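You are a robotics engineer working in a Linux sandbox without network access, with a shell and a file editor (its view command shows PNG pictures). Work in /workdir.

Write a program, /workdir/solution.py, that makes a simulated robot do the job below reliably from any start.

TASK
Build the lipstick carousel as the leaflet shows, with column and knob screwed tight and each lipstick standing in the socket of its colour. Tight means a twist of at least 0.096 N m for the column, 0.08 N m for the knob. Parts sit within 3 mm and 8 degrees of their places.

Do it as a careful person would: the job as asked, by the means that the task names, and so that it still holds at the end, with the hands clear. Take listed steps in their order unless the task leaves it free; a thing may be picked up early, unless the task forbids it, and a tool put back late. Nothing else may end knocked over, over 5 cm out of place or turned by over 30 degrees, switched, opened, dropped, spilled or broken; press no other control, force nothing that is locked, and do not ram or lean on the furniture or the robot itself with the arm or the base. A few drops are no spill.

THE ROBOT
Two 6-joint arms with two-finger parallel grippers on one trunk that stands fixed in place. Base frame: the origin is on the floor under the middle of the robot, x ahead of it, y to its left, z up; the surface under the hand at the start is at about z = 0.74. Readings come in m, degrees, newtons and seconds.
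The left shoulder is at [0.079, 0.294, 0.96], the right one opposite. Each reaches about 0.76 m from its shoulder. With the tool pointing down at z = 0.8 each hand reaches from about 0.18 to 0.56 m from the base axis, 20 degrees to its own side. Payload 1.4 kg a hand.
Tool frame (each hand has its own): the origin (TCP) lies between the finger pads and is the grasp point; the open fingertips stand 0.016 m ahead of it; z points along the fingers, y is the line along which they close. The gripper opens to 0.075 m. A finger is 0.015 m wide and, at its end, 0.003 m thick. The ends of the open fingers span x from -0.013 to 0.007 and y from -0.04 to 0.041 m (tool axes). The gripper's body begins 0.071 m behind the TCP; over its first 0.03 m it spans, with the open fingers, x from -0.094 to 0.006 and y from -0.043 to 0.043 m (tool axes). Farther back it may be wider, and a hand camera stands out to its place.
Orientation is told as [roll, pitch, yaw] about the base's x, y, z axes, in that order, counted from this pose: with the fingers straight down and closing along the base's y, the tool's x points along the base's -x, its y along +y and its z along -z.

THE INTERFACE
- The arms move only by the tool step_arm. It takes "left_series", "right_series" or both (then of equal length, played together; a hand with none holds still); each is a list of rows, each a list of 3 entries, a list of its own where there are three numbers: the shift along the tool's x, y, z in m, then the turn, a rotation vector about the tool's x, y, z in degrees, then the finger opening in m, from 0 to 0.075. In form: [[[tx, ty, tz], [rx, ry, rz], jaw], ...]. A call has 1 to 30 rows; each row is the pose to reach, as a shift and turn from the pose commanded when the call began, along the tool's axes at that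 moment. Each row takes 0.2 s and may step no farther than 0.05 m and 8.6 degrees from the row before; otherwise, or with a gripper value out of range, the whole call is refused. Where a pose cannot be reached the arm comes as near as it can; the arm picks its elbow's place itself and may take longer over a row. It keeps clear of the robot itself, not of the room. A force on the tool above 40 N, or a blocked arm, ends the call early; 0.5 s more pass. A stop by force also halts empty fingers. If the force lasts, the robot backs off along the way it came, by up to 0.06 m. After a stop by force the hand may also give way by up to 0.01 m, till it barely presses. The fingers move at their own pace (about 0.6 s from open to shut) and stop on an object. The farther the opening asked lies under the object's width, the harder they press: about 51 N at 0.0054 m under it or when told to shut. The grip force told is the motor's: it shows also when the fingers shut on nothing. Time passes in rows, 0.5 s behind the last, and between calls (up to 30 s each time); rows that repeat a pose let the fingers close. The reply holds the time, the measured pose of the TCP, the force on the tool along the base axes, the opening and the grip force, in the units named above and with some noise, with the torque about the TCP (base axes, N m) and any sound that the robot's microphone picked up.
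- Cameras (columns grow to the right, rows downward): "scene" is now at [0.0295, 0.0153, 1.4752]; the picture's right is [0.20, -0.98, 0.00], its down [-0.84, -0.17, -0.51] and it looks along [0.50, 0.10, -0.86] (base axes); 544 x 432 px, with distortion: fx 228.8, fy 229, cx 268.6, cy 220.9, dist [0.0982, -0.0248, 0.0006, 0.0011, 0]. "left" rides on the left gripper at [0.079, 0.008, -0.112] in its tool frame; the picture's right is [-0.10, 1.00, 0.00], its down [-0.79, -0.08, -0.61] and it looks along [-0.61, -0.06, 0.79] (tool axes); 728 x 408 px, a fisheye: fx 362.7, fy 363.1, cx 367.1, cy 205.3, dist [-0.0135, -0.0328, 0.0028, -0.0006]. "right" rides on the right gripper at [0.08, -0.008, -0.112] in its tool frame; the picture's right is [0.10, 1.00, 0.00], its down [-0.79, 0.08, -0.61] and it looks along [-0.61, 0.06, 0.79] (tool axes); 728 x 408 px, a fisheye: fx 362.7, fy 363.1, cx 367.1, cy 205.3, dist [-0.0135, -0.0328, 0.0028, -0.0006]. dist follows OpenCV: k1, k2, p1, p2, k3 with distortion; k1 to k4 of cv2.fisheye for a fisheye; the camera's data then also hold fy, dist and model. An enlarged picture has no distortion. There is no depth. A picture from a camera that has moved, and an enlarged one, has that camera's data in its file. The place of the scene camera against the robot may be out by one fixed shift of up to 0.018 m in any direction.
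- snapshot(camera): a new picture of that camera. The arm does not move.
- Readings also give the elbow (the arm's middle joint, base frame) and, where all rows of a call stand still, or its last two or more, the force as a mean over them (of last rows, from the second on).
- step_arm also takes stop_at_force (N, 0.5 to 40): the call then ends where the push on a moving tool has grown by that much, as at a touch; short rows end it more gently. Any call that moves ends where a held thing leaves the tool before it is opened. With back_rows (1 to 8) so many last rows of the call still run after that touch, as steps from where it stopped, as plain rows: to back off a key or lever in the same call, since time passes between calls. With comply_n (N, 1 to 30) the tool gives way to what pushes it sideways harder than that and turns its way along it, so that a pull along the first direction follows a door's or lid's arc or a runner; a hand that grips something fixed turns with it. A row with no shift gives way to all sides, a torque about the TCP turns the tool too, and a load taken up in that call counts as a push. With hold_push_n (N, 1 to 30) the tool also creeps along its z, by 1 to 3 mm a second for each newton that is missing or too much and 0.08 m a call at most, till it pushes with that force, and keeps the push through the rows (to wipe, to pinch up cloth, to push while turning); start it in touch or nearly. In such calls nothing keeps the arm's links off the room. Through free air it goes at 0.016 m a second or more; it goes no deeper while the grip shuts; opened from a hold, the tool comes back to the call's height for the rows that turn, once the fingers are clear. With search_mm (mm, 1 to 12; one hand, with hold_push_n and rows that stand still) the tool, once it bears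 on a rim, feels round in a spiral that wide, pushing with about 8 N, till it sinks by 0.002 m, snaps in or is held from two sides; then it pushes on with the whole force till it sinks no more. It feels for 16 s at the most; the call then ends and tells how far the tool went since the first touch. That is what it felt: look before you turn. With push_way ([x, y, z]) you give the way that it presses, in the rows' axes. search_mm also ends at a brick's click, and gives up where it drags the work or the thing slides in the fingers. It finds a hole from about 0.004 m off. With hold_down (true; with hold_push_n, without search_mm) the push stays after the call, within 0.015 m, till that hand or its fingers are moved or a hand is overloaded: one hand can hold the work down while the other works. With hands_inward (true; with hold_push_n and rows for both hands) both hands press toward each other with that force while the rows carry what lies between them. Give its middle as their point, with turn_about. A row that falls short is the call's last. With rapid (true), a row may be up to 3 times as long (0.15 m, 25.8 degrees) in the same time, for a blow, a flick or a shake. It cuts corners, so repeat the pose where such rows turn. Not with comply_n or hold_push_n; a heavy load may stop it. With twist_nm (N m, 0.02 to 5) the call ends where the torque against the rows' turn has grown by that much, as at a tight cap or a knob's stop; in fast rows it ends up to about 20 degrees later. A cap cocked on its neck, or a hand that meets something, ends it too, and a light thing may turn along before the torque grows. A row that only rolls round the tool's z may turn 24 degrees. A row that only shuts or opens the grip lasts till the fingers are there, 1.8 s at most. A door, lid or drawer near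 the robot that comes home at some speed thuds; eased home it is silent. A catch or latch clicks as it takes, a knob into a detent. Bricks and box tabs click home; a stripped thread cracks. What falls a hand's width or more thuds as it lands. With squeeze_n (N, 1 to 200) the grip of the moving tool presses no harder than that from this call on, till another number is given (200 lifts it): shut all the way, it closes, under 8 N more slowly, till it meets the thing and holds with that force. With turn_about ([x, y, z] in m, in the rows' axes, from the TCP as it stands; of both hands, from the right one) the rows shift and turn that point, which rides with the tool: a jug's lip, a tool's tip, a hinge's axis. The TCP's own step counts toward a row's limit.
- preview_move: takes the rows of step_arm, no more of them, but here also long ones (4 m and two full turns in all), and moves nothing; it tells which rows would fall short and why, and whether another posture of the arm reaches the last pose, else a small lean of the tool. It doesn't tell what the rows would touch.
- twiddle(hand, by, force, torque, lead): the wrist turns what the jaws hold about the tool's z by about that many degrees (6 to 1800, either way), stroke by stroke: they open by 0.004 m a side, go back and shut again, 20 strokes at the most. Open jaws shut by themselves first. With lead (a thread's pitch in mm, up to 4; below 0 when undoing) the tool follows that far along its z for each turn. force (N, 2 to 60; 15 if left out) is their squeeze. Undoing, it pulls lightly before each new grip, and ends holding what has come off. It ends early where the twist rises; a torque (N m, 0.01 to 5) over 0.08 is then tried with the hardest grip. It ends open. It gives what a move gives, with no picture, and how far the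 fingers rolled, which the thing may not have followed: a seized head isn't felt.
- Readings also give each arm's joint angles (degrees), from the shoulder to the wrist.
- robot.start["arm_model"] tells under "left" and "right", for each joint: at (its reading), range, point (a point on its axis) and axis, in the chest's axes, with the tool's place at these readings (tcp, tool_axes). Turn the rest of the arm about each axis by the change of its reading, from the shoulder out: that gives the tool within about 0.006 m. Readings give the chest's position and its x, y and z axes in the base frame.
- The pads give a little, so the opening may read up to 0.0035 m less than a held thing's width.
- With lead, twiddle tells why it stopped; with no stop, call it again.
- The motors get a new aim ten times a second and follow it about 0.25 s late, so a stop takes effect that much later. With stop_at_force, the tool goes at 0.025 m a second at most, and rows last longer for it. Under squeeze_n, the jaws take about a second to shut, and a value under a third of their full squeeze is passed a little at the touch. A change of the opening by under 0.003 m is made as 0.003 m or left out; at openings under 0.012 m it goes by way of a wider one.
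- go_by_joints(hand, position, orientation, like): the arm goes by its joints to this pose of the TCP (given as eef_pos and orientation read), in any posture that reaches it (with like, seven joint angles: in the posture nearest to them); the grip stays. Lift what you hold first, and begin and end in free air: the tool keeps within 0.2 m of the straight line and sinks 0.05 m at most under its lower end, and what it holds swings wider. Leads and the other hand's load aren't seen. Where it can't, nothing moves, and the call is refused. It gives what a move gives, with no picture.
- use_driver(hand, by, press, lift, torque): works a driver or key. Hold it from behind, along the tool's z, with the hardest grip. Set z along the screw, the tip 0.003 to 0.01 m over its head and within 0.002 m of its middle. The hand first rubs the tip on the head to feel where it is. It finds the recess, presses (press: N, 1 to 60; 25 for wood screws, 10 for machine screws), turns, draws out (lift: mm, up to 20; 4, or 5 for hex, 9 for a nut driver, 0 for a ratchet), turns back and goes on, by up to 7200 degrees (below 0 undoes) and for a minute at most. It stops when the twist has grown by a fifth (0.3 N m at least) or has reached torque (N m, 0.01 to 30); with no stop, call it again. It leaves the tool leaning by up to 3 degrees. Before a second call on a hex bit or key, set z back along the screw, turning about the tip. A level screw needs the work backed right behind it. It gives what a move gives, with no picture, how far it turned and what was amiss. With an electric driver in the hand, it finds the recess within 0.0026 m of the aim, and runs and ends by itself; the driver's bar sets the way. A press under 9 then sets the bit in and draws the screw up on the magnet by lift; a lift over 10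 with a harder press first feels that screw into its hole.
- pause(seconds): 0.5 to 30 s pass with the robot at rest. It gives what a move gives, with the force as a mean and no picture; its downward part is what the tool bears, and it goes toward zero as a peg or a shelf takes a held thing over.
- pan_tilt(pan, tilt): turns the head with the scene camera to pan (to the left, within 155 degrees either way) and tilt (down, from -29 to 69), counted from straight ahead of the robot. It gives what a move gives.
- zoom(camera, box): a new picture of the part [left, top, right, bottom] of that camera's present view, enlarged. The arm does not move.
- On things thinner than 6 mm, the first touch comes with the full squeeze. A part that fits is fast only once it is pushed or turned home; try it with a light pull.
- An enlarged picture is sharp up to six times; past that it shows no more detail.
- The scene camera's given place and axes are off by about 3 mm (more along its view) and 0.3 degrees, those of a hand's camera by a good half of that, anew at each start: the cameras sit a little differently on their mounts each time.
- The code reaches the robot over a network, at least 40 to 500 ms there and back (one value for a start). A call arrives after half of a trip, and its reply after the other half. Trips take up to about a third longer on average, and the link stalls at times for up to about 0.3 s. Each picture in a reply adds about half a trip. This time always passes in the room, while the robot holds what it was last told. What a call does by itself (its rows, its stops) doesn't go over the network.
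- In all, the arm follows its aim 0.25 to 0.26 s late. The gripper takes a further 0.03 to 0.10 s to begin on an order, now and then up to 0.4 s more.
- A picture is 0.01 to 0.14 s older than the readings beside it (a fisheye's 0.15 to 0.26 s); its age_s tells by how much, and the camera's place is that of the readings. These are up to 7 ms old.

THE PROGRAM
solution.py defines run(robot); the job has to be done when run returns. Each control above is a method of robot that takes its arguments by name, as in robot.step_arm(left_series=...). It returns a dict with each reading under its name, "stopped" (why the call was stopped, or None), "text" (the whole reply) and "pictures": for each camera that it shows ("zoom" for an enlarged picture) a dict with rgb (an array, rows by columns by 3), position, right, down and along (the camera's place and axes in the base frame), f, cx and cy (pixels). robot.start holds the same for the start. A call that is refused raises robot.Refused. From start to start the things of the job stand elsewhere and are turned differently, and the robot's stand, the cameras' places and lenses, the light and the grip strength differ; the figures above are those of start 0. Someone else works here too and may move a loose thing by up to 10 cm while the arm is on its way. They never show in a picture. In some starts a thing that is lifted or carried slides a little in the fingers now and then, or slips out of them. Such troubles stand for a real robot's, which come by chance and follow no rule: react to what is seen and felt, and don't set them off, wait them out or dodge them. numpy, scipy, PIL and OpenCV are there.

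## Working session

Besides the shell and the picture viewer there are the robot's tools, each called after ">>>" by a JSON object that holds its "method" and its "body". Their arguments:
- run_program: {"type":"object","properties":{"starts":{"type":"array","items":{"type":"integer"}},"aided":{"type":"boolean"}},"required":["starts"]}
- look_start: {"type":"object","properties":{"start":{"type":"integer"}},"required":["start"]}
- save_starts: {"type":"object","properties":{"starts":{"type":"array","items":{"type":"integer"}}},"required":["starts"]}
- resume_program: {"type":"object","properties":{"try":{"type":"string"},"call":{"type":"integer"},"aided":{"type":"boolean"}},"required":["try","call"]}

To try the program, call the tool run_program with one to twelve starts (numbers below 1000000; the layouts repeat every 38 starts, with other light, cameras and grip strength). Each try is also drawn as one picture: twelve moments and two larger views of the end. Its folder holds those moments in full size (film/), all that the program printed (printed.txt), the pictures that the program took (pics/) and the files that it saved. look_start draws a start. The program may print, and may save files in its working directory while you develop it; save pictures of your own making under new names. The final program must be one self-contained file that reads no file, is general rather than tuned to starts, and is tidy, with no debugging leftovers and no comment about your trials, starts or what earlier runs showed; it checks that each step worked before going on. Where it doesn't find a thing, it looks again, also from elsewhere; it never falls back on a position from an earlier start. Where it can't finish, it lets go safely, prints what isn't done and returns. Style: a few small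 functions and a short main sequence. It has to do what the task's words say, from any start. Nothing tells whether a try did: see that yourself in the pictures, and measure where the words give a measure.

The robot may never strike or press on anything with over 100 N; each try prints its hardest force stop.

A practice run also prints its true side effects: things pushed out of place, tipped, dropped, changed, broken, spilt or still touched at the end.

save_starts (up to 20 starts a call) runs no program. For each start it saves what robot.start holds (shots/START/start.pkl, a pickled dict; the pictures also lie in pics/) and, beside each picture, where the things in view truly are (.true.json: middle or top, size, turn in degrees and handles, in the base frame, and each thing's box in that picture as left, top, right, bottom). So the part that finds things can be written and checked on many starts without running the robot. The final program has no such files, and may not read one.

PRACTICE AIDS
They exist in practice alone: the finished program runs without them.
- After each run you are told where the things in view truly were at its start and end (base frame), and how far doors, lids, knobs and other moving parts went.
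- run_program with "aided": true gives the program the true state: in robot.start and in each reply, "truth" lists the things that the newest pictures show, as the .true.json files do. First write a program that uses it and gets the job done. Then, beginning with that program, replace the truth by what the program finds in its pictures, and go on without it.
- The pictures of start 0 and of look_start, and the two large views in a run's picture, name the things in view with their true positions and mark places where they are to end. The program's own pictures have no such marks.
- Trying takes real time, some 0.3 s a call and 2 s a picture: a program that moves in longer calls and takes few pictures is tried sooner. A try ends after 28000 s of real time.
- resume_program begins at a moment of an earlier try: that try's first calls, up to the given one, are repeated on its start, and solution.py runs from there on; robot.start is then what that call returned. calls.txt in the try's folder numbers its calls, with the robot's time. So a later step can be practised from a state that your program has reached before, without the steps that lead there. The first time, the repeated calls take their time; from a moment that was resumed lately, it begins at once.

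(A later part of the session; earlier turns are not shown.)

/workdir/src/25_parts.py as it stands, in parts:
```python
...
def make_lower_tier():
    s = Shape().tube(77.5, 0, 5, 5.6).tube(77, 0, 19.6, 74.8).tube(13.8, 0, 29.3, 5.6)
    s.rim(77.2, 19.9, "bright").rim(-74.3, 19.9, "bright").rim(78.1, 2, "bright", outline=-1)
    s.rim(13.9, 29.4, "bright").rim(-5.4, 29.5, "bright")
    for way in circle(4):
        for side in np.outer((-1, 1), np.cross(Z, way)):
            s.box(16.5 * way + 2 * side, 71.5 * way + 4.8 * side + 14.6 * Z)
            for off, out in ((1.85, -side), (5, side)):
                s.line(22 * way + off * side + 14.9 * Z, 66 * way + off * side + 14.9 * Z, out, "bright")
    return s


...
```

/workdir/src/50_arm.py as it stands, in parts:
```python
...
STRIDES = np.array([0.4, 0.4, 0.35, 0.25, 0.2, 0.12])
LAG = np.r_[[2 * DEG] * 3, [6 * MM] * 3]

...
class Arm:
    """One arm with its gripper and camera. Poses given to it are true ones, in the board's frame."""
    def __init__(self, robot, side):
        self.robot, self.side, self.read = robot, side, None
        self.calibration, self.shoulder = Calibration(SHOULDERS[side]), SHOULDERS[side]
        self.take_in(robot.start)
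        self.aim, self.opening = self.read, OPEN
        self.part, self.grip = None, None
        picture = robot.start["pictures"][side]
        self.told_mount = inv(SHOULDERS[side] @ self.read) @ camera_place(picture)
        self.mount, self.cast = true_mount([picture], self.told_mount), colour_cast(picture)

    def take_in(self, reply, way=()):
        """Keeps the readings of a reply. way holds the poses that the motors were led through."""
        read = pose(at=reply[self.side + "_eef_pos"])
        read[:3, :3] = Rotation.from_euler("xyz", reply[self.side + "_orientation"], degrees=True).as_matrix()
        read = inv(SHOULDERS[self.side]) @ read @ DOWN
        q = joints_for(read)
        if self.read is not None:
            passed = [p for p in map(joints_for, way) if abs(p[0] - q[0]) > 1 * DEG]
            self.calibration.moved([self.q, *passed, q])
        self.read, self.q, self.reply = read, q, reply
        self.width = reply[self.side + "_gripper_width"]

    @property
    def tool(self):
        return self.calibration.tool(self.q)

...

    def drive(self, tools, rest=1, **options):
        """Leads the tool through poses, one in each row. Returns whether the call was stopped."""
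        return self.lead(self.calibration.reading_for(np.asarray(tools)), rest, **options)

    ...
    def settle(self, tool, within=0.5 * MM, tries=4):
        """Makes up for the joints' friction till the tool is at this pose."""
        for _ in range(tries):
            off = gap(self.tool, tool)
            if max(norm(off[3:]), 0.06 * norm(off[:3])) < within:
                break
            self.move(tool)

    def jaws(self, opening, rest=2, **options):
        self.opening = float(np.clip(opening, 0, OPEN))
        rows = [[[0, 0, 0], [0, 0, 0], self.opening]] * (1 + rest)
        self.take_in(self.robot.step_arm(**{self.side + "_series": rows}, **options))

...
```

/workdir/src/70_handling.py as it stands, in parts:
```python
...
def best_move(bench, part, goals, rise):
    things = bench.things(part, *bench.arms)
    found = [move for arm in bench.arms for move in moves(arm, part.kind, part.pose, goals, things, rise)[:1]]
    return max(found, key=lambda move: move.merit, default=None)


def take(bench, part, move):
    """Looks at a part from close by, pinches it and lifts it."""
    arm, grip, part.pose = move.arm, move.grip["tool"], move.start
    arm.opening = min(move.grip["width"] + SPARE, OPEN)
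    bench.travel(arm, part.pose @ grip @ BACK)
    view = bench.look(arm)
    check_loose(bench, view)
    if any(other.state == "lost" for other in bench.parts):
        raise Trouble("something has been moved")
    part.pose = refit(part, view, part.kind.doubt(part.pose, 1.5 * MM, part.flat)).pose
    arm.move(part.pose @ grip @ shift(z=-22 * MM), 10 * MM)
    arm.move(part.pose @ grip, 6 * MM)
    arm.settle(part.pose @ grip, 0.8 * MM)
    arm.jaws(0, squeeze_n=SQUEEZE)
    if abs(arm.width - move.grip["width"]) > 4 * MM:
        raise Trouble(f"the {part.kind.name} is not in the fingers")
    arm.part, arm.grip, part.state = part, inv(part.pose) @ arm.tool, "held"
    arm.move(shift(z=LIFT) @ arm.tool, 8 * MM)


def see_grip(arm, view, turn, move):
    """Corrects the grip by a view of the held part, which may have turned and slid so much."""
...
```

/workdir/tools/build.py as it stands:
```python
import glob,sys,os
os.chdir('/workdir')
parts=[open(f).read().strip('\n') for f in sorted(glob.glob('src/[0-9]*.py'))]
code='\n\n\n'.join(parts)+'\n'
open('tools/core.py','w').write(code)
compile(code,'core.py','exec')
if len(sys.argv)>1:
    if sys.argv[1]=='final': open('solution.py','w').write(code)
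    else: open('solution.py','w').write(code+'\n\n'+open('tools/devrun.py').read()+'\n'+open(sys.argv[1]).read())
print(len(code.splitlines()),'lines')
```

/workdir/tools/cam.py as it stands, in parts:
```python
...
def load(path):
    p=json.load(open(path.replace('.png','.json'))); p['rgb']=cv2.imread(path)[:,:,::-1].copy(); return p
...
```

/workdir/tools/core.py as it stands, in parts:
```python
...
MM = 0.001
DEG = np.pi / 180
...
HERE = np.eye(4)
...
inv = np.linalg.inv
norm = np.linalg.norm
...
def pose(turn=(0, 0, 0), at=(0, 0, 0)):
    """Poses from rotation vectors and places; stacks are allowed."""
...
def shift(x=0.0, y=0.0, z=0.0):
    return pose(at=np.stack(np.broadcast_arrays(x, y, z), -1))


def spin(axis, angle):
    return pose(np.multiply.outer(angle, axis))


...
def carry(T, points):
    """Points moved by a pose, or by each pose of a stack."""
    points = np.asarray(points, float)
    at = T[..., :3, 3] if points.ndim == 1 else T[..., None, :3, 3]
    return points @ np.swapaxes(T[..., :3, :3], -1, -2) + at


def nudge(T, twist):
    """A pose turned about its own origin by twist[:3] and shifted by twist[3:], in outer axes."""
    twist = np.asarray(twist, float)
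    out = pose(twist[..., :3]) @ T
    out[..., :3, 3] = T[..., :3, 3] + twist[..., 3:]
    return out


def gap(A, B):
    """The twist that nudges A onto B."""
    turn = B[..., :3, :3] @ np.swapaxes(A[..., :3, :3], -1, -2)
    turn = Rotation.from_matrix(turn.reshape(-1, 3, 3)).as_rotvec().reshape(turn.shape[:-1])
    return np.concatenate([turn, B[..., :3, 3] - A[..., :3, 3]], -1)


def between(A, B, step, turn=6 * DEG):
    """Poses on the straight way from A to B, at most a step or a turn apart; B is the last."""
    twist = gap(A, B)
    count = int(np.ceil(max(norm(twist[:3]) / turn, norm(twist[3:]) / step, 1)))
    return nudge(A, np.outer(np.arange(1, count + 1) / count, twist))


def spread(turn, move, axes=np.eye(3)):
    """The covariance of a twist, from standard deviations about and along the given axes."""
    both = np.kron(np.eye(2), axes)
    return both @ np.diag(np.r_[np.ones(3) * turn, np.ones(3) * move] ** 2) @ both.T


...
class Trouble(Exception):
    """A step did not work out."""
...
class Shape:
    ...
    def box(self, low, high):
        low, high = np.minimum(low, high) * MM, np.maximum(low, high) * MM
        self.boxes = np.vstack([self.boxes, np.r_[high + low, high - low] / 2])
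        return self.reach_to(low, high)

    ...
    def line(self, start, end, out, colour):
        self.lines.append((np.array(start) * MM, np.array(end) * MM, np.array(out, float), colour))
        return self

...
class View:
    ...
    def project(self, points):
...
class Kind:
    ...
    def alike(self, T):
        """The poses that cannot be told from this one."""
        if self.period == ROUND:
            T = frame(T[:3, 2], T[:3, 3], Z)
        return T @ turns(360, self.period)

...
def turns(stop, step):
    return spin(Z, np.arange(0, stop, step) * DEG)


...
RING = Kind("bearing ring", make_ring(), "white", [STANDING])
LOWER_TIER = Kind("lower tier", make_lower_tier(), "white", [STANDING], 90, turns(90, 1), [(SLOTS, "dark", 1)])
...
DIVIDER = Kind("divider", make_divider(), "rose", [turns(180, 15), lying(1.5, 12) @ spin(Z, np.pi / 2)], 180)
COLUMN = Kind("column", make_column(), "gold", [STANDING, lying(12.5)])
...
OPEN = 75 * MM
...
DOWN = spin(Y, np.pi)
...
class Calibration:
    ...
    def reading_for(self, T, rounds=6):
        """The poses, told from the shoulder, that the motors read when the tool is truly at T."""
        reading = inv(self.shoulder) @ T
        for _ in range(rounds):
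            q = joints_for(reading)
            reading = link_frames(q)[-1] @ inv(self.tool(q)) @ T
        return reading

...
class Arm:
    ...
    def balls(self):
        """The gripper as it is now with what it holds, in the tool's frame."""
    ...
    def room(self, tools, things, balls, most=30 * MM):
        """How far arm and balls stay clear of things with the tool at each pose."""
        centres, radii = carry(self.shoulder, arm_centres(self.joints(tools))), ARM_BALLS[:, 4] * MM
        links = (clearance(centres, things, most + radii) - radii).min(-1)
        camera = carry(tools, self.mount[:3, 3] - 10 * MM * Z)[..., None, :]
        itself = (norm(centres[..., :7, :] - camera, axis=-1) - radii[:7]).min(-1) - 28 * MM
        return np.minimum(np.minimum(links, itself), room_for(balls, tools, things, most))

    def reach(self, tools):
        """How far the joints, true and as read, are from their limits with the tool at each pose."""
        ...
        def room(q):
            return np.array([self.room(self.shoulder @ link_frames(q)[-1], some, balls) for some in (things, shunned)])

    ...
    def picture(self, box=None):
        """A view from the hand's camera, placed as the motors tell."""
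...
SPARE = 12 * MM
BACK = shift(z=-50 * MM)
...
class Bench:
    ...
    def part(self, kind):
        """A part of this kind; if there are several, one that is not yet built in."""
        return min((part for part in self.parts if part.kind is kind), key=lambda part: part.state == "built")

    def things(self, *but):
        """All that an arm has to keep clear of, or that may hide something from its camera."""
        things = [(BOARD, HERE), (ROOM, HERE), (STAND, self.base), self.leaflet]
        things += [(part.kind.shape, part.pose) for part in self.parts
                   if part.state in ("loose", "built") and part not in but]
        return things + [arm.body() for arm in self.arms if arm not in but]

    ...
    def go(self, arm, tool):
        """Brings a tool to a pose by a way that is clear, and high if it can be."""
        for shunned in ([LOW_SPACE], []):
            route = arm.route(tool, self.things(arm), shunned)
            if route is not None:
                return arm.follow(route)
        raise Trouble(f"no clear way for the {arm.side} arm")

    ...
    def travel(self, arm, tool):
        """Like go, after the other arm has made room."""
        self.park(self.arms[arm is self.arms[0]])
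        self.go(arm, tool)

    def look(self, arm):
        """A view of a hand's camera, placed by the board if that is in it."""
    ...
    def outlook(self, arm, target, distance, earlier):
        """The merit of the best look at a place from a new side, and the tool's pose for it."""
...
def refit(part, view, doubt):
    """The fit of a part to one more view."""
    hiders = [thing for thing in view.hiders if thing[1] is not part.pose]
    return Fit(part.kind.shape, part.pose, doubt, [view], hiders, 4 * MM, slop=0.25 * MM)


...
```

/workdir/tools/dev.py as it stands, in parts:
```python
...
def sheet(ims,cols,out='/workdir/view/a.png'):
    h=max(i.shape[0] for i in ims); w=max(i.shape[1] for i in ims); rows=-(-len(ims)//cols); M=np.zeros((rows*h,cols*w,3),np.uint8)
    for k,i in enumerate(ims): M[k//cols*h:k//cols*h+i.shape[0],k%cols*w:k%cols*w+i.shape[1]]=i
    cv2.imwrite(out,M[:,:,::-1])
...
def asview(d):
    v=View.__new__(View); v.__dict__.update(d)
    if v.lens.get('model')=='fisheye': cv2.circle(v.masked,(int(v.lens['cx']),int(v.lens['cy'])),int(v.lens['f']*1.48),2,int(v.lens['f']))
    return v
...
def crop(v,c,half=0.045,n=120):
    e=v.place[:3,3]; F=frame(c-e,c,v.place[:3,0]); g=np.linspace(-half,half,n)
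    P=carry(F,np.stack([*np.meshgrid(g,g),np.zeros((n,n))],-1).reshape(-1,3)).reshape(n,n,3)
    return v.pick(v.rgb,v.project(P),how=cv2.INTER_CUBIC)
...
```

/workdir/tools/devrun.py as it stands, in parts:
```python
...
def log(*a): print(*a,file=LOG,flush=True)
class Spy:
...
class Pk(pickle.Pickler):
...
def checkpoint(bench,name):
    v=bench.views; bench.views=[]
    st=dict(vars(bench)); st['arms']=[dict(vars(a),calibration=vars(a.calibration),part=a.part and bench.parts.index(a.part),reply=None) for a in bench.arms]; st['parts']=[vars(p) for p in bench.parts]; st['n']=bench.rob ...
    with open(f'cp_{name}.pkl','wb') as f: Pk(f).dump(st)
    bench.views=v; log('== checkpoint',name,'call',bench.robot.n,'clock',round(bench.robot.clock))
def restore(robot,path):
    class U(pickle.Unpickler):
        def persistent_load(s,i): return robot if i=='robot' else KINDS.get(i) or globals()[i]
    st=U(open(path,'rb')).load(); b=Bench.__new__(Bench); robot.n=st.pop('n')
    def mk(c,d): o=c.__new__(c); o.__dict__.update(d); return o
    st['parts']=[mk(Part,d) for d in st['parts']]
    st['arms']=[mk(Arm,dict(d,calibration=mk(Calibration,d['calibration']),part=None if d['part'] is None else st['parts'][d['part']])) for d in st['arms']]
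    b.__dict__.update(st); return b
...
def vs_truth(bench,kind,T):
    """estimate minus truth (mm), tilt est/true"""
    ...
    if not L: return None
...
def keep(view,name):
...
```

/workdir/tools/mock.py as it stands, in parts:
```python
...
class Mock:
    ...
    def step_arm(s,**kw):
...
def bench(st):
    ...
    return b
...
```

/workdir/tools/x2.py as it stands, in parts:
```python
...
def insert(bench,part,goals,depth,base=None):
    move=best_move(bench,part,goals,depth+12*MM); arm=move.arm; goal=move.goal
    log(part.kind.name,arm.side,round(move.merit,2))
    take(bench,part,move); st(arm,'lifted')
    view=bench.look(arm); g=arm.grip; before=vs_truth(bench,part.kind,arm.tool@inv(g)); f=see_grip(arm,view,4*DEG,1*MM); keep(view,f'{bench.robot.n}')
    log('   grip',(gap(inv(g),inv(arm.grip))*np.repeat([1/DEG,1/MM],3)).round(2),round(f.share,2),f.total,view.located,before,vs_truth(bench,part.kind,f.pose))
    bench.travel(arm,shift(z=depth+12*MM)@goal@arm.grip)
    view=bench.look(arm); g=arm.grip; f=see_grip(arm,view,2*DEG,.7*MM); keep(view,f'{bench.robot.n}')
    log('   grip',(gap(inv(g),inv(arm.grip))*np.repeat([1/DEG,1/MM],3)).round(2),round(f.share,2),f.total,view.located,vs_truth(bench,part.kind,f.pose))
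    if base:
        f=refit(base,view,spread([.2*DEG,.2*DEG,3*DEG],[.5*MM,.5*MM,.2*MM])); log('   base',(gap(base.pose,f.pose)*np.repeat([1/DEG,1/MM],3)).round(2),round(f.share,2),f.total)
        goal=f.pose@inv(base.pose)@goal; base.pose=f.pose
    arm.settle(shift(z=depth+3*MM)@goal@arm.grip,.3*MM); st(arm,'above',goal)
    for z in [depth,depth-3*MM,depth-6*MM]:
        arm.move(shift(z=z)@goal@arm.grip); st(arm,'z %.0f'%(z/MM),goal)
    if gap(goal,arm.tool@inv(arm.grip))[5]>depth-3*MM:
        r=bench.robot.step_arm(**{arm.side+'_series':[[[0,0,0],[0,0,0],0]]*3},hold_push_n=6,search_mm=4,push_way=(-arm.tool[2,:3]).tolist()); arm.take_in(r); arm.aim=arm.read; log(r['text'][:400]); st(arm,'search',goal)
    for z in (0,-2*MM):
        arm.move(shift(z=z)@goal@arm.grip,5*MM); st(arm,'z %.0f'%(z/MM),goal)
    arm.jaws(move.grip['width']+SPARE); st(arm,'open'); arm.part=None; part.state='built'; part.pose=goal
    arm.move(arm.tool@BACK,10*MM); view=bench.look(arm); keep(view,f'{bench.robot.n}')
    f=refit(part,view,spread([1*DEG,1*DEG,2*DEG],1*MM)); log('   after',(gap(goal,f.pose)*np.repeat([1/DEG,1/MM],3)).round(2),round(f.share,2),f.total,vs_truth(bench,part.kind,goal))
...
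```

```bash
cd /workdir; export PYTHONPATH=$PYTHONPATH:/workdir/tools OMP_NUM_THREADS=1
python - <<'E'
p='src/50_arm.py'; s=open(p).read()
old=s[s.index("    def drive(self"):s.index("    def jaws(self")]
new='''    def drive(self, tools, rest=1, touch=False, **options):
        """Leads the tool through poses, one in each row. Returns whether the call was stopped.

        It aims off by as much as the motors lagged behind after the last move without touch.
        """
        readings, aims = self.calibration.reading_for(np.asarray(tools)), [self.aim]
        for aim in nudge(readings, self.lag):
            aims += list(between(aims[-1], aim, 45 * MM, 8 * DEG))
        aims = np.array(aims[1:] + [aims[-1]] * rest)
        for batch in np.array_split(aims, -(-len(aims) // 30)):
            rows = [[twist[3:].tolist(), (twist[:3] / DEG).tolist(), float(self.opening)]
                    for twist in gap(HERE, inv(self.aim) @ batch)]
            reply = self.robot.step_arm(**{self.side + "_series": rows}, **options)
            self.take_in(reply, () if reply["stopped"] else nudge(batch, -self.lag))
            self.aim = self.read if reply["stopped"] else batch[-1]
            if reply["stopped"]:
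                return True
        if not touch:
            self.lag = np.clip(gap(self.read, self.aim), -MOST_LAG, MOST_LAG)
        return False

    def move(self, tool, step=15 * MM, **options):
        """Moves the tool along a straight line."""
        return self.drive(between(self.tool, tool, step), **options)

    def sink(self, tool, **options):
        """Comes down on a pose, always in the same way, so that friction always errs alike."""
        above = shift(z=7 * MM) @ tool
        aside = self.shoulder @ spin(Z, 0.5 * DEG) @ inv(self.shoulder) @ above
        return self.drive([above, aside, aside, above, *between(above, tool, 2.5 * MM)], **options)

    def miss(self, tool):
        """How far the tool is from a pose, turns counted at a finger's length."""
        off = gap(self.tool, tool)
        return max(norm(off[3:]), 0.06 * norm(off[:3]))

'''
s=s.replace(old,new).replace("LAG = np.r_[[2 * DEG] * 3, [6 * MM] * 3]","MOST_LAG = np.r_[[3 * DEG] * 3, [14 * MM] * 3]")
s=s.replace("self.aim, self.opening = self.read, OPEN","self.aim, self.lag, self.opening = self.read, np.zeros(6), OPEN").replace("if abs(p[0] - q[0]) > 1 * DEG]","if abs(p[0] - q[0]) > 0.3 * DEG]")
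s=s.replace('''        self.width = reply[self.side + "_gripper_width"]
''','''        self.width, self.force = reply[self.side + "_gripper_width"], np.array(reply[self.side + "_force"])
''')
open(p,'w').write(s)
p='src/70_handling.py'; s=open(p).read()
s=s.replace('''    arm.settle(part.pose @ grip, 0.8 * MM)
''','''    if arm.miss(part.pose @ grip) > 1.2 * MM:
        arm.move(part.pose @ grip)
''')
open(p,'w').write(s)
p='src/25_parts.py'; s=open(p).read()
s=s.replace('''            s.box(16.5 * way + 2 * side, 71.5 * way + 4.8 * side + 14.6 * Z)''','''            s.box(16.8 * way + 2 * side, 73.2 * way + 4.8 * side + 14.6 * Z)''')
s=s.replace('''                s.line(22 * way + off * side + 14.9 * Z, 66 * way + off * side + 14.9 * Z, out, "bright")
''','''                s.line(22 * way + off * side + 14.9 * Z, 68 * way + off * side + 14.9 * Z, out, "bright")
''')
open(p,'w').write(s)
p='tools/devrun.py'; s=open(p).read()
s=s.replace("mk(Arm,dict(d,","mk(Arm,dict({'lag':np.zeros(6)}|d,")
open(p,'w').write(s)
E
cat > tools/xlib.py <<'E'
U=np.repeat([1/DEG,1/MM],3)
def fetch(bench,part,goals,depth,base=None):
    move=best_move(bench,part,goals,depth+12*MM); arm=move.arm; goal=move.goal
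    log(part.kind.name,arm.side,round(move.merit,2))
    take(bench,part,move)
    view=bench.look(arm); g=arm.grip; f=see_grip(arm,view,4*DEG,1*MM)
    log('   grip',(gap(inv(g),inv(arm.grip))*U).round(2),round(f.share,2),f.total,view.located,vs_truth(bench,part.kind,f.pose))
    bench.travel(arm,shift(z=depth+12*MM)@goal@arm.grip)
    view=bench.look(arm); g=arm.grip; f=see_grip(arm,view,2*DEG,.7*MM); keep(view,f'{bench.robot.n}')
    log('   grip',(gap(inv(g),inv(arm.grip))*U).round(2),round(f.share,2),f.total,view.located,vs_truth(bench,part.kind,f.pose))
    if base:
        f=refit(base,view,spread([.2*DEG,.2*DEG,3*DEG],[.5*MM,.5*MM,.2*MM])); log('   base',(gap(base.pose,f.pose)*U).round(2),round(f.share,2),f.total)
        goal=f.pose@inv(base.pose)@goal; base.pose=f.pose
    return arm,goal,move
def off(arm,goal): return (gap(HERE,inv(goal)@arm.tool@inv(arm.grip))*U).round(1)
def scan(arm,goal,depth,offsets):
    for _ in range(3): arm.sink(shift(z=depth+2.5*MM)@goal@arm.grip); log('  practice',off(arm,goal),arm.force)
    for x,y in offsets:
        arm.sink(goal@shift(x*MM,y*MM,depth-3*MM)@arm.grip,touch=True); log('  peck',x,y,off(arm,goal)[3:],arm.force)
def release(bench,arm,part,goal,width):
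    arm.jaws(width+SPARE); arm.part=None; part.state='built'; part.pose=goal
    arm.move(arm.tool@BACK,10*MM); view=bench.look(arm); keep(view,f'{bench.robot.n}')
    f=refit(part,view,spread([1*DEG,1*DEG,2*DEG],1*MM)); log('   after',(gap(goal,f.pose)*U).round(2),round(f.share,2),f.total,vs_truth(bench,part.kind,goal))
def peck_in(arm,goal,depth):
    for _ in range(2): arm.sink(shift(z=depth+2.5*MM)@goal@arm.grip)
    for k in range(25):
        x,y=.42*np.sqrt(k)*np.array([np.cos(2.4*k),np.sin(2.4*k)]); g=goal@shift(x*MM,y*MM)
        arm.sink(shift(z=depth-3*MM)@g@arm.grip,touch=True); log('  peck',k,off(arm,goal)[3:],arm.force)
        if arm.force[2]<3 and off(arm,goal)[5]<depth/MM-2: return g
    raise Trouble('not in')
E
cat tools/xlib.py > tools/x4.py; cat >> tools/x4.py <<'E'
def run(robot):
    robot=Spy(robot); bench=restore(robot,'/workdir/runs/011_start0/cp_found.pkl')
    try:
        p=bench.part(RING); arm,goal,move=fetch(bench,p,shift(z=16*MM)@turns(360,15),50*MM)
        scan(arm,goal,50*MM,[(x,0) for x in (0,-.6,.6,-1.2,1.2,-1.8,1.8,-2.6,2.6)]+[(0,x) for x in (-.6,.6,-1.2,1.2,-1.8,1.8)])
        g=peck_in(arm,goal,50*MM); arm.move(g@arm.grip,5*MM,touch=True); log(off(arm,goal),arm.force); release(bench,arm,p,goal,move.grip['width'])
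        low=p=bench.part(LOWER_TIER); arm,goal,move=fetch(bench,p,shift(z=24*MM)@turns(360,15),42*MM)
        g=peck_in(arm,goal,42*MM); arm.move(g@arm.grip,5*MM,touch=True); log(off(arm,goal),arm.force); release(bench,arm,p,goal,move.grip['width'])
        checkpoint(bench,'low')
        for k in range(4):
            p=bench.part(DIVIDER); arm,goal,move=fetch(bench,p,low.pose@spin(Z,k*np.pi/2)@shift(.045,0,.005)@turns(360,180),10*MM,low)
            if k==0: scan(arm,goal,10*MM,[(x,0) for x in (0,-.5,.5,-1,1,-1.5,1.5)]+[(0,x) for x in (-.5,.5,-1,1,-1.5,1.5,-2.2,2.2)])
            g=peck_in(arm,goal,10*MM); arm.move(g@arm.grip,5*MM,touch=True); log(off(arm,goal),arm.force); release(bench,arm,p,goal,move.grip['width'])
        checkpoint(bench,'div')
    except Trouble as e: print('trouble',e)
E
python tools/build.py tools/x4.py
```

```text
1573 lines
```

>>> {"method": "resume_program", "body": {"try": "011_start0", "call": 72, "aided": true}}

```text
start 0: the program ran to its end; ended at 434 s after 174 calls; force stops 0; side effects: carousel divider is still touched; picture: runs/014_start0/film.png
truly, at the start (base frame, m): bearing ring middle [0.535, 0.135, 0.754], turned -80.0 degrees; lower tier middle [0.428, 0.431, 0.767], turned -25.0 degrees; divider middle [0.478, 0.268, 0.782], turned 0.0 degrees; divider middle [0.478, 0.238, 0.782], turned 0.0 degrees; divider middle [0.478, 0.208, 0.782], turned 0.0 degrees; divider middle [0.478, 0.178, 0.782], turned 0.0 degrees; upper tier middle [0.515, -0.241, 0.764], turned 117.0 degrees; lipstick middle [0.377, -0.006, 0.788], turned -14.0 degrees; lipstick middle [0.571, 0.204, 0.75], turned -91.0 degrees; lipstick middle [0.349, -0.188, 0.788], turned 6.0 degrees; lipstick middle [0.412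, 0.291, 0.788], turned -166.0 degrees; lipstick middle [0.576, -0.066, 0.75], turned -92.0 degrees; column middle [0.389, 0.181, 0.764], turned 48.0 degrees; knob middle [0.359, -0.072, 0.766], turned 25.0 degrees; carousel foot middle [0.43, 0.09, 0.785], turned -90.0 degrees; carousel board middle [0.43, 0.09, 0.752], turned -90.0 degrees
truly, at the end (base frame, m): lower tier middle [0.43, 0.09, 0.791], turned -59.0 degrees; divider middle [0.478, 0.268, 0.782], turned 0.0 degrees; divider middle [0.478, 0.238, 0.782], turned 0.0 degrees; divider middle [0.454, 0.052, 0.82], turned -60.0 degrees; divider middle [0.39, 0.066, 0.811], turned 31.0 degrees; upper tier middle [0.515, -0.241, 0.764], turned 117.0 degrees; lipstick middle [0.377, -0.006, 0.788], turned -14.0 degrees; lipstick middle [0.571, 0.204, 0.75], turned -91.0 degrees; lipstick middle [0.349, -0.188, 0.788], turned 6.0 degrees; lipstick middle [0.412, 0.291, 0.788], turned -166.0 degrees; lipstick middle [0.576, -0.066, 0.75], turned -92.0 degrees; column middle [0.389, 0.181, 0.764], turned 48.0 degrees; knob middle [0.359, -0.072, 0.766], turned 25.0 degrees; carousel foot middle [0.43, 0.09, 0.785], turned -90.0 degrees; carousel board middle [0.43, 0.09, 0.752], turned -90.0 degrees; carousel leaflet middle [0.747, 0.061, 0.873], turned -96.0 degrees
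trouble not in
```

```bash
cd /workdir; sed 's/np.float64//g' runs/014_start0/log.txt | cut -c1-160
```

```text
bearing ring left -0.44
   grip [ 0.07  0.82 -0.06 -0.7  -0.05 -0.15] 0.65 66 True ([0.9, -0.7, -0.5], (26.3), 27)
   grip [ 0.14 -0.04 -0.22 -0.26  0.17  0.08] 0.62 64 True ([0.3, -0.2, -0.2], (0.2), 1)
  practice [-0.1 -0.2  0.4  1.7 -0.5 54.3] [-1.6  2.8 -1. ]
  practice [-0.1  0.  -0.3 -0.8 -0.2 51.9] [-0.2  1.2 -0.5]
  practice [ 0.2  0.1  0.2 -0.6  0.1 52.4] [-0.1  1.   0.6]
  peck 0 0 [-0.  -0.2 46.9] [ 0.   0.  -0.3]
  peck -0.6 0 [-0.3  0.1 46.9] [0.  1.4 1. ]
  peck 0.6 0 [ 1.5 -0.1 47.5] [-0.7  0.5  2.7]
  peck -1.2 0 [-0.6 -0.2 47.5] [-0.4  0.8  1.2]
  peck 1.2 0 [ 1.8  0.1 47.5] [-0.8  1.5  3.2]
  peck -1.8 0 [-0.4 -0.4 47.1] [0.  1.  0.9]
  peck 1.8 0 [ 2.1  0.3 47.8] [-2.2  2.   3.8]
  peck -2.6 0 [-0.7  0.5 47.7] [-0.2 -0.3  1.4]
  peck 2.6 0 [ 3.   0.7 48.3] [-2.5  0.8  4.9]
  peck 0 -0.6 [ 0.6 -0.4 46.8] [-0.4 -0.2  1. ]
  peck 0 0.6 [ 1.1  0.8 47.2] [-0.2 -0.2  0.4]
  peck 0 -1.2 [ 0.4 -1.  47.3] [0.6 0.8 0.7]
  peck 0 1.2 [ 0.7  0.7 46. ] [ 0.5 -0.9  0.2]
  peck 0 -1.8 [ 0.8 -1.3 47.6] [-1.5  0.3  3.2]
  peck 0 1.8 [ 1.6  0.9 47. ] [-3.2  1.9  1.4]
  peck 0 [ 0.   0.3 46.8] [-1.4  1.9  0.1]
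[-0.1  0.1 -0.1  0.8  0.   0.9] [-0.1  1.   1.8]
   after [-0.18 -0.34  0.    0.19 -0.49  0.11] 0.46 59 ([0.0, 0.0, -0.2], (0.0), 0)
lower tier left -0.0
   grip [-0.11  0.11 -0.06  0.09 -0.06 -1.06] 0.73 375 True ([-0.0, -0.1, 0.8], (0.1), 0)
   grip [-0.19  0.14 -0.13  0.    0.17  0.26] 0.65 384 True ([-0.4, 0.5, 0.6], (0.3), 0)
  peck 0 [-0.8  0.2 40.2] [ 0.4 -0.7  2.2]
  peck 1 [-0.6  0.3 40.1] [ 0.5 -0.1 -0.2]
  peck 2 [ 0.  -0.  39.7] [ 0.5 -0.3  0.1]
[ 0.2  0.5  0.  -0.3 -0.6  0.7] [-0.2 -0.3  1. ]
   after [ 0.17 -0.45 -0.04 -0.33  0.07  1.38] 0.88 398 ([1.0, 0.0, -0.4], (0.0), 0)
== checkpoint low call 165 clock 276
divider left -0.0
   grip [-0.14 -1.79 -0.09 -1.47  0.35  0.01] 0.84 38 True ([-0.3, -0.1, 0.2], (1.7), 0)
   grip [-1.01 -1.26  0.05 -1.11  1.18 -0.19] 0.42 38 True ([-0.2, 0.8, 0.7], (1.6), 2)
   base [ 0.03 -0.04 -0.11 -0.4  -0.14  0.11] 0.86 361
  practice [ 0.1 -0.3  0.2 -0.  -0.2 12.2] [ 0.6 -0.8  0.6]
  practice [-0.3  0.3 -0.1 -0.1 -0.8 12.6] [-0.5  0.1  0.6]
  practice [ 0.1 -0.2  0.1  0.1  0.8 12.5] [0.3 0.1 0.5]
  peck 0 0 [-0.1 -0.7 10.4] [ 3.8 -1.5 10.2]
  peck -0.5 0 [-1.3  0.6  8.3] [0.6 1.2 2.7]
  peck 0.5 0 [-0.3  0.5  7.8] [-2.1  2.   1.6]
  peck -1 0 [-1.9  0.1  8. ] [-0.3  1.   2.3]
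  peck 1 0 [0.6 0.  7.7] [-0.7  0.1  0.9]
  peck -1.5 0 [-1.9 -0.   8. ] [-0.5  1.2  1.7]
  peck 1.5 0 [ 2.  -0.4 10.5] [ 3.1 -0.7  8.9]
  peck 0 -0.5 [-0.  -0.1  6.2] [-2.9  1.9  0. ]
  peck 0 0.5 [ 0.  -0.2  6.7] [-0.2  0.5  1. ]
  peck 0 -1 [-0.6 -0.3  7.9] [-0.7  2.   2.7]
  peck 0 1 [ 0.5 -0.1  6.9] [-1.  -0.1  0.6]
  peck 0 -1.5 [-0.5 -0.4  7.6] [2.9 0.6 3. ]
  peck 0 1.5 [1.  0.5 7.1] [-0.4 -0.2  0.1]
  peck 0 -2.2 [ 0.2 -2.5 10.3] [ 2.1 -1.   8.7]
  peck 0 2.2 [0.5 0.8 7. ] [-0.1 -0.2  1.2]
  peck 0 [0.1 0.1 7.4] [-0.3  1.1  0.9]
[-0.1  0.   0.3  0.   0.2  0.8] [-0.1  0.8  2.4]
   after [-0.12 -0.02  0.27  0.34 -0.87 -0.08] 0.91 67 ([0.6, 1.4, 0.1], (0.0), 0)
divider left -0.01
   grip [-0.56 -1.02  0.01 -1.07  0.48 -0.09] 0.78 36 True ([-0.9, -0.2, 0.2], (1.0), 0)
   grip [ 0.51 -0.29 -0.05 -0.51 -0.42  0.01] 1.0 36 True ([0.2, 0.2, 0.6], (0.6), 1)
   base [-0.05  0.    0.56  0.24 -0.52  0.18] 0.8 317
  peck 0 [-1.2 -0.1  8.8] [ 3.4 -1.1  6.2]
  peck 1 [-1.3  0.8  9. ] [ 3.9 -2.3  5.2]
  peck 2 [-1.6 -0.5  9. ] [ 4.4 -3.4  5.4]
  peck 3 [-0.4  0.9  8.8] [ 5.3 -3.3  6.9]
  peck 4 [-1.8 -0.2  9. ] [ 4.3 -2.8  5.8]
  peck 5 [-1.  -0.5  8.7] [ 2.  -1.9  5.2]
  peck 6 [-1.9  1.1  8.7] [-1.2  1.   5.1]
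  peck 7 [-1.3 -0.8  8.5] [-2.   1.   3.1]
  peck 8 [-0.8  0.6  8.7] [ 0.6 -1.5  5. ]
  peck 9 [-2.6  0.8  8.7] [ 4.3 -1.6  6.7]
  peck 10 [-1.  -0.7  8.7] [0.7 0.4 4.8]
  peck 11 [-0.9  2.5  8.9] [ 2.4 -1.4  6.1]
  peck 12 [-1.8  0.3  8.9] [ 5.5 -4.   6.3]
  peck 13 [0.4 0.3 8.4] [ 4.5 -3.4  7.1]
  peck 14 [-1.5  1.8  8.9] [ 1.3 -0.9  4.5]
  peck 15 [-1.7 -0.9  8.6] [-3.   2.3  4.9]
  peck 16 [0.1 1.4 8.9] [ 4.  -3.   5.4]
  peck 17 [-2.1  1.2  8.9] [ 3.6 -2.3  5.2]
  peck 18 [-0.6 -0.4  8.6] [ 3.3 -3.3  6.2]
  peck 19 [-1.2  2.6  8.8] [ 4.1 -3.   5.3]
  peck 20 [-3.3 -0.9  8.9] [ 4.8 -3.   6.1]
  peck 21 [0.6 1.1 8.7] [0.6 0.1 5.5]
  peck 22 [-2.1  2.2  8.9] [ 2.2 -1.5  5. ]
  peck 23 [-0.3 -1.1  8.8] [ 1.6 -0.8  4.7]
  peck 24 [0.6 2.  8.7] [ 4.8 -1.8  6.9]
```

```bash
cd /workdir; export PYTHONPATH=$PYTHONPATH:/workdir/tools OMP_NUM_THREADS=1; ls runs/014_start0/film; tail -3 runs/014_start0/calls.txt; cat > tools/x5.py <<'E'
def run(robot):
    robot=Spy(robot); bench=restore(robot,'/workdir/runs/014_start0/cp_low.pkl'); l,r=bench.arms
    l.take_in(robot.start); l.aim=l.read; l.opening=0
    v=l.picture(); keep(v,'a'); u=v.project(np.array([[.024,-.038,.05]]))[0]; keep(l.picture([int(u[0]-90),int(u[1]-70),int(u[0]+90),int(u[1]+70)]),'b')
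    bench.park=lambda a:None
    for k,(a,d) in enumerate([(-40,.2)]):
        m,T=bench.outlook(r,np.array([.024,-.038,.04]),.27,[]); 
    P=[]
    for az in np.arange(-170,-60,10):
        for st in (40,50,60):
            T=pose(at=[.024,-.038,.04])@spin(Z,az*DEG)@DOWN@spin(Y,(26-st)*DEG)@pose(at=-.26*spin(Y,-26*DEG)[:3,2]-r.mount[:3,3]); P.append(T)
    P=np.array(P); P=P[(r.reach(P)>3*DEG)]; P=P[r.room(P,bench.things(r),r.balls())>.025]; e=carry(P,r.mount[:3,3]); T=P[np.argmin(e@np.array([.85,.53,.5]))]
    bench.go(r,T); v=bench.look(r); keep(v,'c'); u=v.project(np.array([[.024,-.038,.05]]))[0]; keep(r.picture([int(u[0]-90),int(u[1]-60),int(u[0]+90),int(u[1]+60)]),'d'); print(v.place[:3,3])
E
python tools/build.py tools/x5.py
```

```text
00_114s.png
01_137s.png
02_157s.png
03_175s.png
04_198s.png
05_227s.png
06_254s.png
07_283s.png
08_316s.png
09_353s.png
10_393s.png
11_434s.png
244 429.6 s step_arm
245 431.9 s step_arm
246 434.1 s step_arm
1573 lines
```

>>> {"method": "resume_program", "body": {"try": "014_start0", "call": 246, "aided": true}}

```text
start 0: the program crashed; ended at 443 s after 12 calls; force stops 0; side effects: carousel divider is still touched; picture: runs/015_start0/film.png
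truly, at the start (base frame, m): bearing ring middle [0.535, 0.135, 0.754], turned -80.0 degrees; lower tier middle [0.428, 0.431, 0.767], turned -25.0 degrees; divider middle [0.478, 0.268, 0.782], turned 0.0 degrees; divider middle [0.478, 0.238, 0.782], turned 0.0 degrees; divider middle [0.478, 0.208, 0.782], turned 0.0 degrees; divider middle [0.478, 0.178, 0.782], turned 0.0 degrees; upper tier middle [0.515, -0.241, 0.764], turned 117.0 degrees; lipstick middle [0.377, -0.006, 0.788], turned -14.0 degrees; lipstick middle [0.571, 0.204, 0.75], turned -91.0 degrees; lipstick middle [0.349, -0.188, 0.788], turned 6.0 degrees; lipstick middle [0.412, 0.291, 0.788], turned -166.0 degrees; lipstick middle [0.576, -0.066, 0.75], turned -92.0 degrees; column middle [0.389, 0.181, 0.764], turned 48.0 degrees; knob middle [0.359, -0.072, 0.766], turned 25.0 degrees; carousel foot middle [0.43, 0.09, 0.785], turned -90.0 degrees; carousel board middle [0.43, 0.09, 0.752], turned -90.0 degrees
truly, at the end (base frame, m): lower tier middle [0.43, 0.09, 0.791], turned -59.0 degrees; divider middle [0.478, 0.268, 0.782], turned 0.0 degrees; divider middle [0.478, 0.238, 0.782], turned 0.0 degrees; divider middle [0.454, 0.052, 0.82], turned -60.0 degrees; divider middle [0.39, 0.066, 0.811], turned 31.0 degrees; upper tier middle [0.515, -0.241, 0.764], turned 117.0 degrees; lipstick middle [0.377, -0.006, 0.788], turned -14.0 degrees; lipstick middle [0.571, 0.204, 0.75], turned -91.0 degrees; lipstick middle [0.349, -0.188, 0.788], turned 6.0 degrees; lipstick middle [0.412, 0.291, 0.788], turned -166.0 degrees; lipstick middle [0.576, -0.066, 0.75], turned -92.0 degrees; column middle [0.389, 0.181, 0.764], turned 48.0 degrees; knob middle [0.359, -0.072, 0.766],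 turned 25.0 degrees; carousel foot middle [0.43, 0.09, 0.785], turned -90.0 degrees; carousel board middle [0.43, 0.09, 0.752], turned -90.0 degrees; carousel leaflet middle [0.747, 0.061, 0.873], turned -96.0 degrees
Traceback (most recent call last):
  File "solution.py", line 1634, in run
    P=np.array(P); P=P[(r.reach(P)>3*DEG)]; P=P[r.room(P,bench.things(r),r.balls())>.025]; e=carry(P,r.mount[:3,3]); T=P[np.argmin(e@np.array([.85,.53,.5]))]
                                                                                                                         ~~~~~~~~~^^^^^^^^^^^^^^^^^^^^^^^^^^
ValueError: attempt to get argmin of an empty sequence
```

```bash
cd /workdir; export PYTHONPATH=$PYTHONPATH:/workdir/tools OMP_NUM_THREADS=1; python - <<'E'
from dev import *
ims=[(255*(pickle.load(open(f'runs/015_start0/v_{n}.pkl','rb'))['rgb']/255.)**.7).astype(np.uint8) for n in 'bd']
sheet([cv2.resize(i,(600,int(600*i.shape[0]/i.shape[1]))) for i in ims],2)
E
```

```text
Traceback (most recent call last):
  File "<stdin>", line 2, in <module>
FileNotFoundError: [Errno 2] No such file or directory: 'runs/015_start0/v_d.pkl'
```

View /workdir/view/a.png

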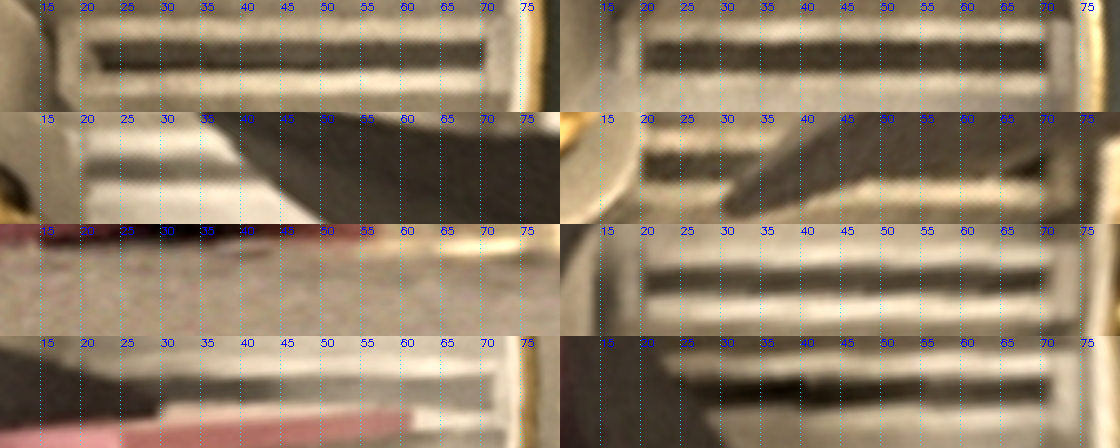

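```bash
cd /workdir; export PYTHONPATH=$PYTHONPATH:/workdir/tools OMP_NUM_THREADS=1; python - <<'E'
from dev import *
F=sorted(glob.glob('runs/014_start0/v_*.pkl'),key=lambda f:int(f.split('_')[-1][:-4]))
ims=[(255*(pickle.load(open(f'runs/015_start0/v_{n}.pkl','rb'))['rgb']/255.)**.7).astype(np.uint8) for n in 'b']
ims=[cv2.resize(i,(600,int(600*i.shape[0]/i.shape[1]))) for i in ims]
v=asview(pickle.load(open(F[-1],'rb'))); im=crop(v,np.array([.024,-.038,.06]),.055,466).astype(np.float32); ims.append((255*np.clip(im/np.percentile(im,99.5),0,1)).astype(np.uint8))
sheet(ims,2)
E
```

```text
(no output)
```

View /workdir/view/a.png

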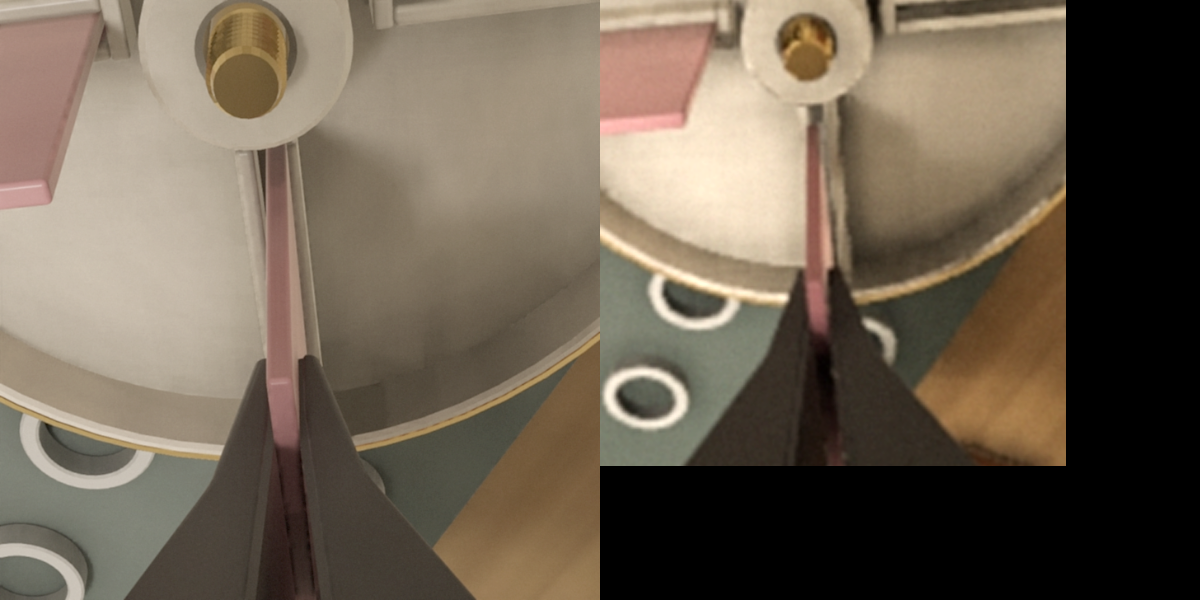

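```bash
cd /workdir; export PYTHONPATH=$PYTHONPATH:/workdir/tools OMP_NUM_THREADS=1
cat tools/xlib.py > tools/x6.py; cat >> tools/x6.py <<'E'
def extra(r): return {k:v for k,v in r.items() if not k.startswith(('left_','right_','chest','head','pictures','truth','text'))}
def run(robot):
    robot=Spy(robot); bench=restore(robot,'/workdir/runs/011_start16/cp_found.pkl')
    try:
        p=bench.part(RING); arm,goal,move=fetch(bench,p,shift(z=16*MM)@turns(360,15),50*MM)
        g=peck_in(arm,goal,50*MM); arm.move(g@arm.grip,5*MM,touch=True); release(bench,arm,p,goal,move.grip['width'])
        low=p=bench.part(LOWER_TIER); arm,goal,move=fetch(bench,p,shift(z=24*MM)@turns(360,15),42*MM)
        g=peck_in(arm,goal,42*MM); arm.move(g@arm.grip,5*MM,touch=True); release(bench,arm,p,goal,move.grip['width'])
        checkpoint(bench,'low')
        p=bench.part(COLUMN); arm,goal,move=fetch(bench,p,shift(z=54*MM)@turns(360,15),12*MM); log('tilt',np.degrees(np.arccos(-arm.tool[2,2])),np.degrees(arm.q))
        for _ in range(2): arm.sink(shift(z=15*MM)@goal@arm.grip)
        for z in (12,10,8,6,4,2,0):
            arm.move(shift(z=z*MM)@goal@arm.grip,touch=True); log('z',z,off(arm,goal),arm.force)
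            if arm.force[2]>5: break
        checkpoint(bench,'col')
    except Trouble as e: print('trouble',e)
E
python tools/build.py tools/x6.py
```

```text
1573 lines
```

>>> {"method": "resume_program", "body": {"try": "011_start16", "call": 50, "aided": true}}

```text
start 16: the program ran to its end; ended at 226 s after 47 calls; force stops 0; side effects: carousel bearing is still touched; picture: runs/016_start16/film.png
truly, at the start (base frame, m): bearing ring middle [0.42, 0.291, 0.756], turned -169.0 degrees; lower tier middle [0.517, 0.482, 0.767], turned 81.0 degrees; divider middle [0.528, 0.318, 0.782], turned 0.0 degrees; divider middle [0.528, 0.288, 0.782], turned 0.0 degrees; divider middle [0.528, 0.258, 0.782], turned 0.0 degrees; divider middle [0.528, 0.228, 0.782], turned 0.0 degrees; upper tier middle [0.516, -0.138, 0.764], turned -94.0 degrees; lipstick middle [0.45, -0.245, 0.788], turned 127.0 degrees; lipstick middle [0.493, 0.351, 0.788], turned -180.0 degrees; lipstick middle [0.608, -0.143, 0.776], turned -125.0 degrees; lipstick middle [0.575, 0.156, 0.788], turned 90.0 degrees; lipstick middle [0.546, -0.02, 0.788], turned -90.0 degrees; column middle [0.418, 0.032, 0.795], turned -90.0 degrees; knob middle [0.337, -0.03, 0.754], turned -111.0 degrees; carousel foot middle [0.48, 0.14, 0.785], turned -90.0 degrees; carousel board middle [0.48, 0.14, 0.752], turned -90.0 degrees
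truly, at the end (base frame, m): bearing ring middle [0.481, 0.142, 0.82], turned -14.0 degrees; lower tier middle [0.517, 0.482, 0.767], turned 81.0 degrees; divider middle [0.528, 0.318, 0.782], turned 0.0 degrees; divider middle [0.528, 0.288, 0.782], turned 0.0 degrees; divider middle [0.528, 0.258, 0.782], turned 0.0 degrees; divider middle [0.528, 0.228, 0.782], turned 0.0 degrees; upper tier middle [0.516, -0.138, 0.764], turned -94.0 degrees; lipstick middle [0.45, -0.245, 0.788], turned 127.0 degrees; lipstick middle [0.493, 0.351, 0.788], turned -180.0 degrees; lipstick middle [0.608, -0.143, 0.776], turned -125.0 degrees; lipstick middle [0.575, 0.156, 0.788], turned 90.0 degrees; lipstick middle [0.546, -0.02, 0.788], turned -90.0 degrees; column middle [0.418, 0.032, 0.795], turned -90.0 degrees; knob middle [0.337, -0.03, 0.754], turned -111.0 degrees; carousel foot middle [0.48, 0.14, 0.785], turned -90.0 degrees; carousel board middle [0.48, 0.14, 0.752], turned -90.0 degrees
trouble not in
```

```bash
cd /workdir; sed 's/np.float64//g' runs/016_start16/log.txt | cut -c1-160
```

```text
bearing ring left -0.59
   grip [ 0.16  0.53  0.04  0.58 -0.7  -0.28] 0.79 67 True ([-0.1, 0.6, -0.1], (0.6), 0)
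   grip [ 0.19 -2.37  0.01  0.06  0.03  0.13] 0.61 66 True ([-0.1, -0.2, 1.1], (2.8), 1)
  peck 0 [ 0.7 -0.6 49.3] [-0.5  1.   0.2]
  peck 1 [ 0.3 -0.9 48.9] [0.2 0.  1.2]
  peck 2 [-0.5 -1.5 49. ] [-3.2  0.8 -0.3]
  peck 3 [-0.   0.1 48.3] [-1.5  0.4  0. ]
  peck 4 [-0.8 -1.7 49.2] [-0.3 -0.3 -0.7]
  peck 5 [ 0.6 -1.9 49.8] [-0.8  0.6  1. ]
  peck 6 [-0.5 -0.2 49.2] [ 0.4 -0.2  0.6]
  peck 7 [-1.  -1.8 49.3] [-1.2  0.8  0.3]
  peck 8 [ 0.9  0.  49.5] [0.6 0.5 2.5]
  peck 9 [ 0.  -0.7 48.4] [ 0.3 -0.2  0.2]
  peck 10 [ 1.4 -2.6 50.5] [0.6 1.1 4.1]
  peck 11 [ 0.3 -0.2 48.6] [-0.4  0.6  0.7]
  peck 12 [-2.3 -1.  49.4] [2.5 1.  1.3]
  peck 13 [ 0.9 -1.5 49.9] [-2.6  0.8  1. ]
  peck 14 [-1.   0.4 48.6] [-1.9  1.   0.8]
  peck 15 [-0.4 -1.5 49.1] [-1.6  0.8  1.9]
  peck 16 [ 0.2  0.2 48.2] [2.4 0.6 0. ]
  peck 17 [-1.6 -1.5 49.5] [ 1.7 -0.1  2.6]
  peck 18 [ 1.4 -1.6 50.1] [3.5 1.2 5.6]
  peck 19 [ 0.1  0.1 48.4] [0.2 0.3 0.2]
  peck 20 [-1.7 -2.5 49.8] [-1.3  1.7  2. ]
  peck 21 [ 1.3 -0.4 49.7] [0.1 0.3 0.3]
  peck 22 [-1.8 -0.2 48.9] [1.3 0.6 1.9]
  peck 23 [-0.1 -2.2 50.1] [-0.4 -0.9  0.8]
  peck 24 [ 1.3  0.3 49.1] [-2.   0.2  0.3]
```

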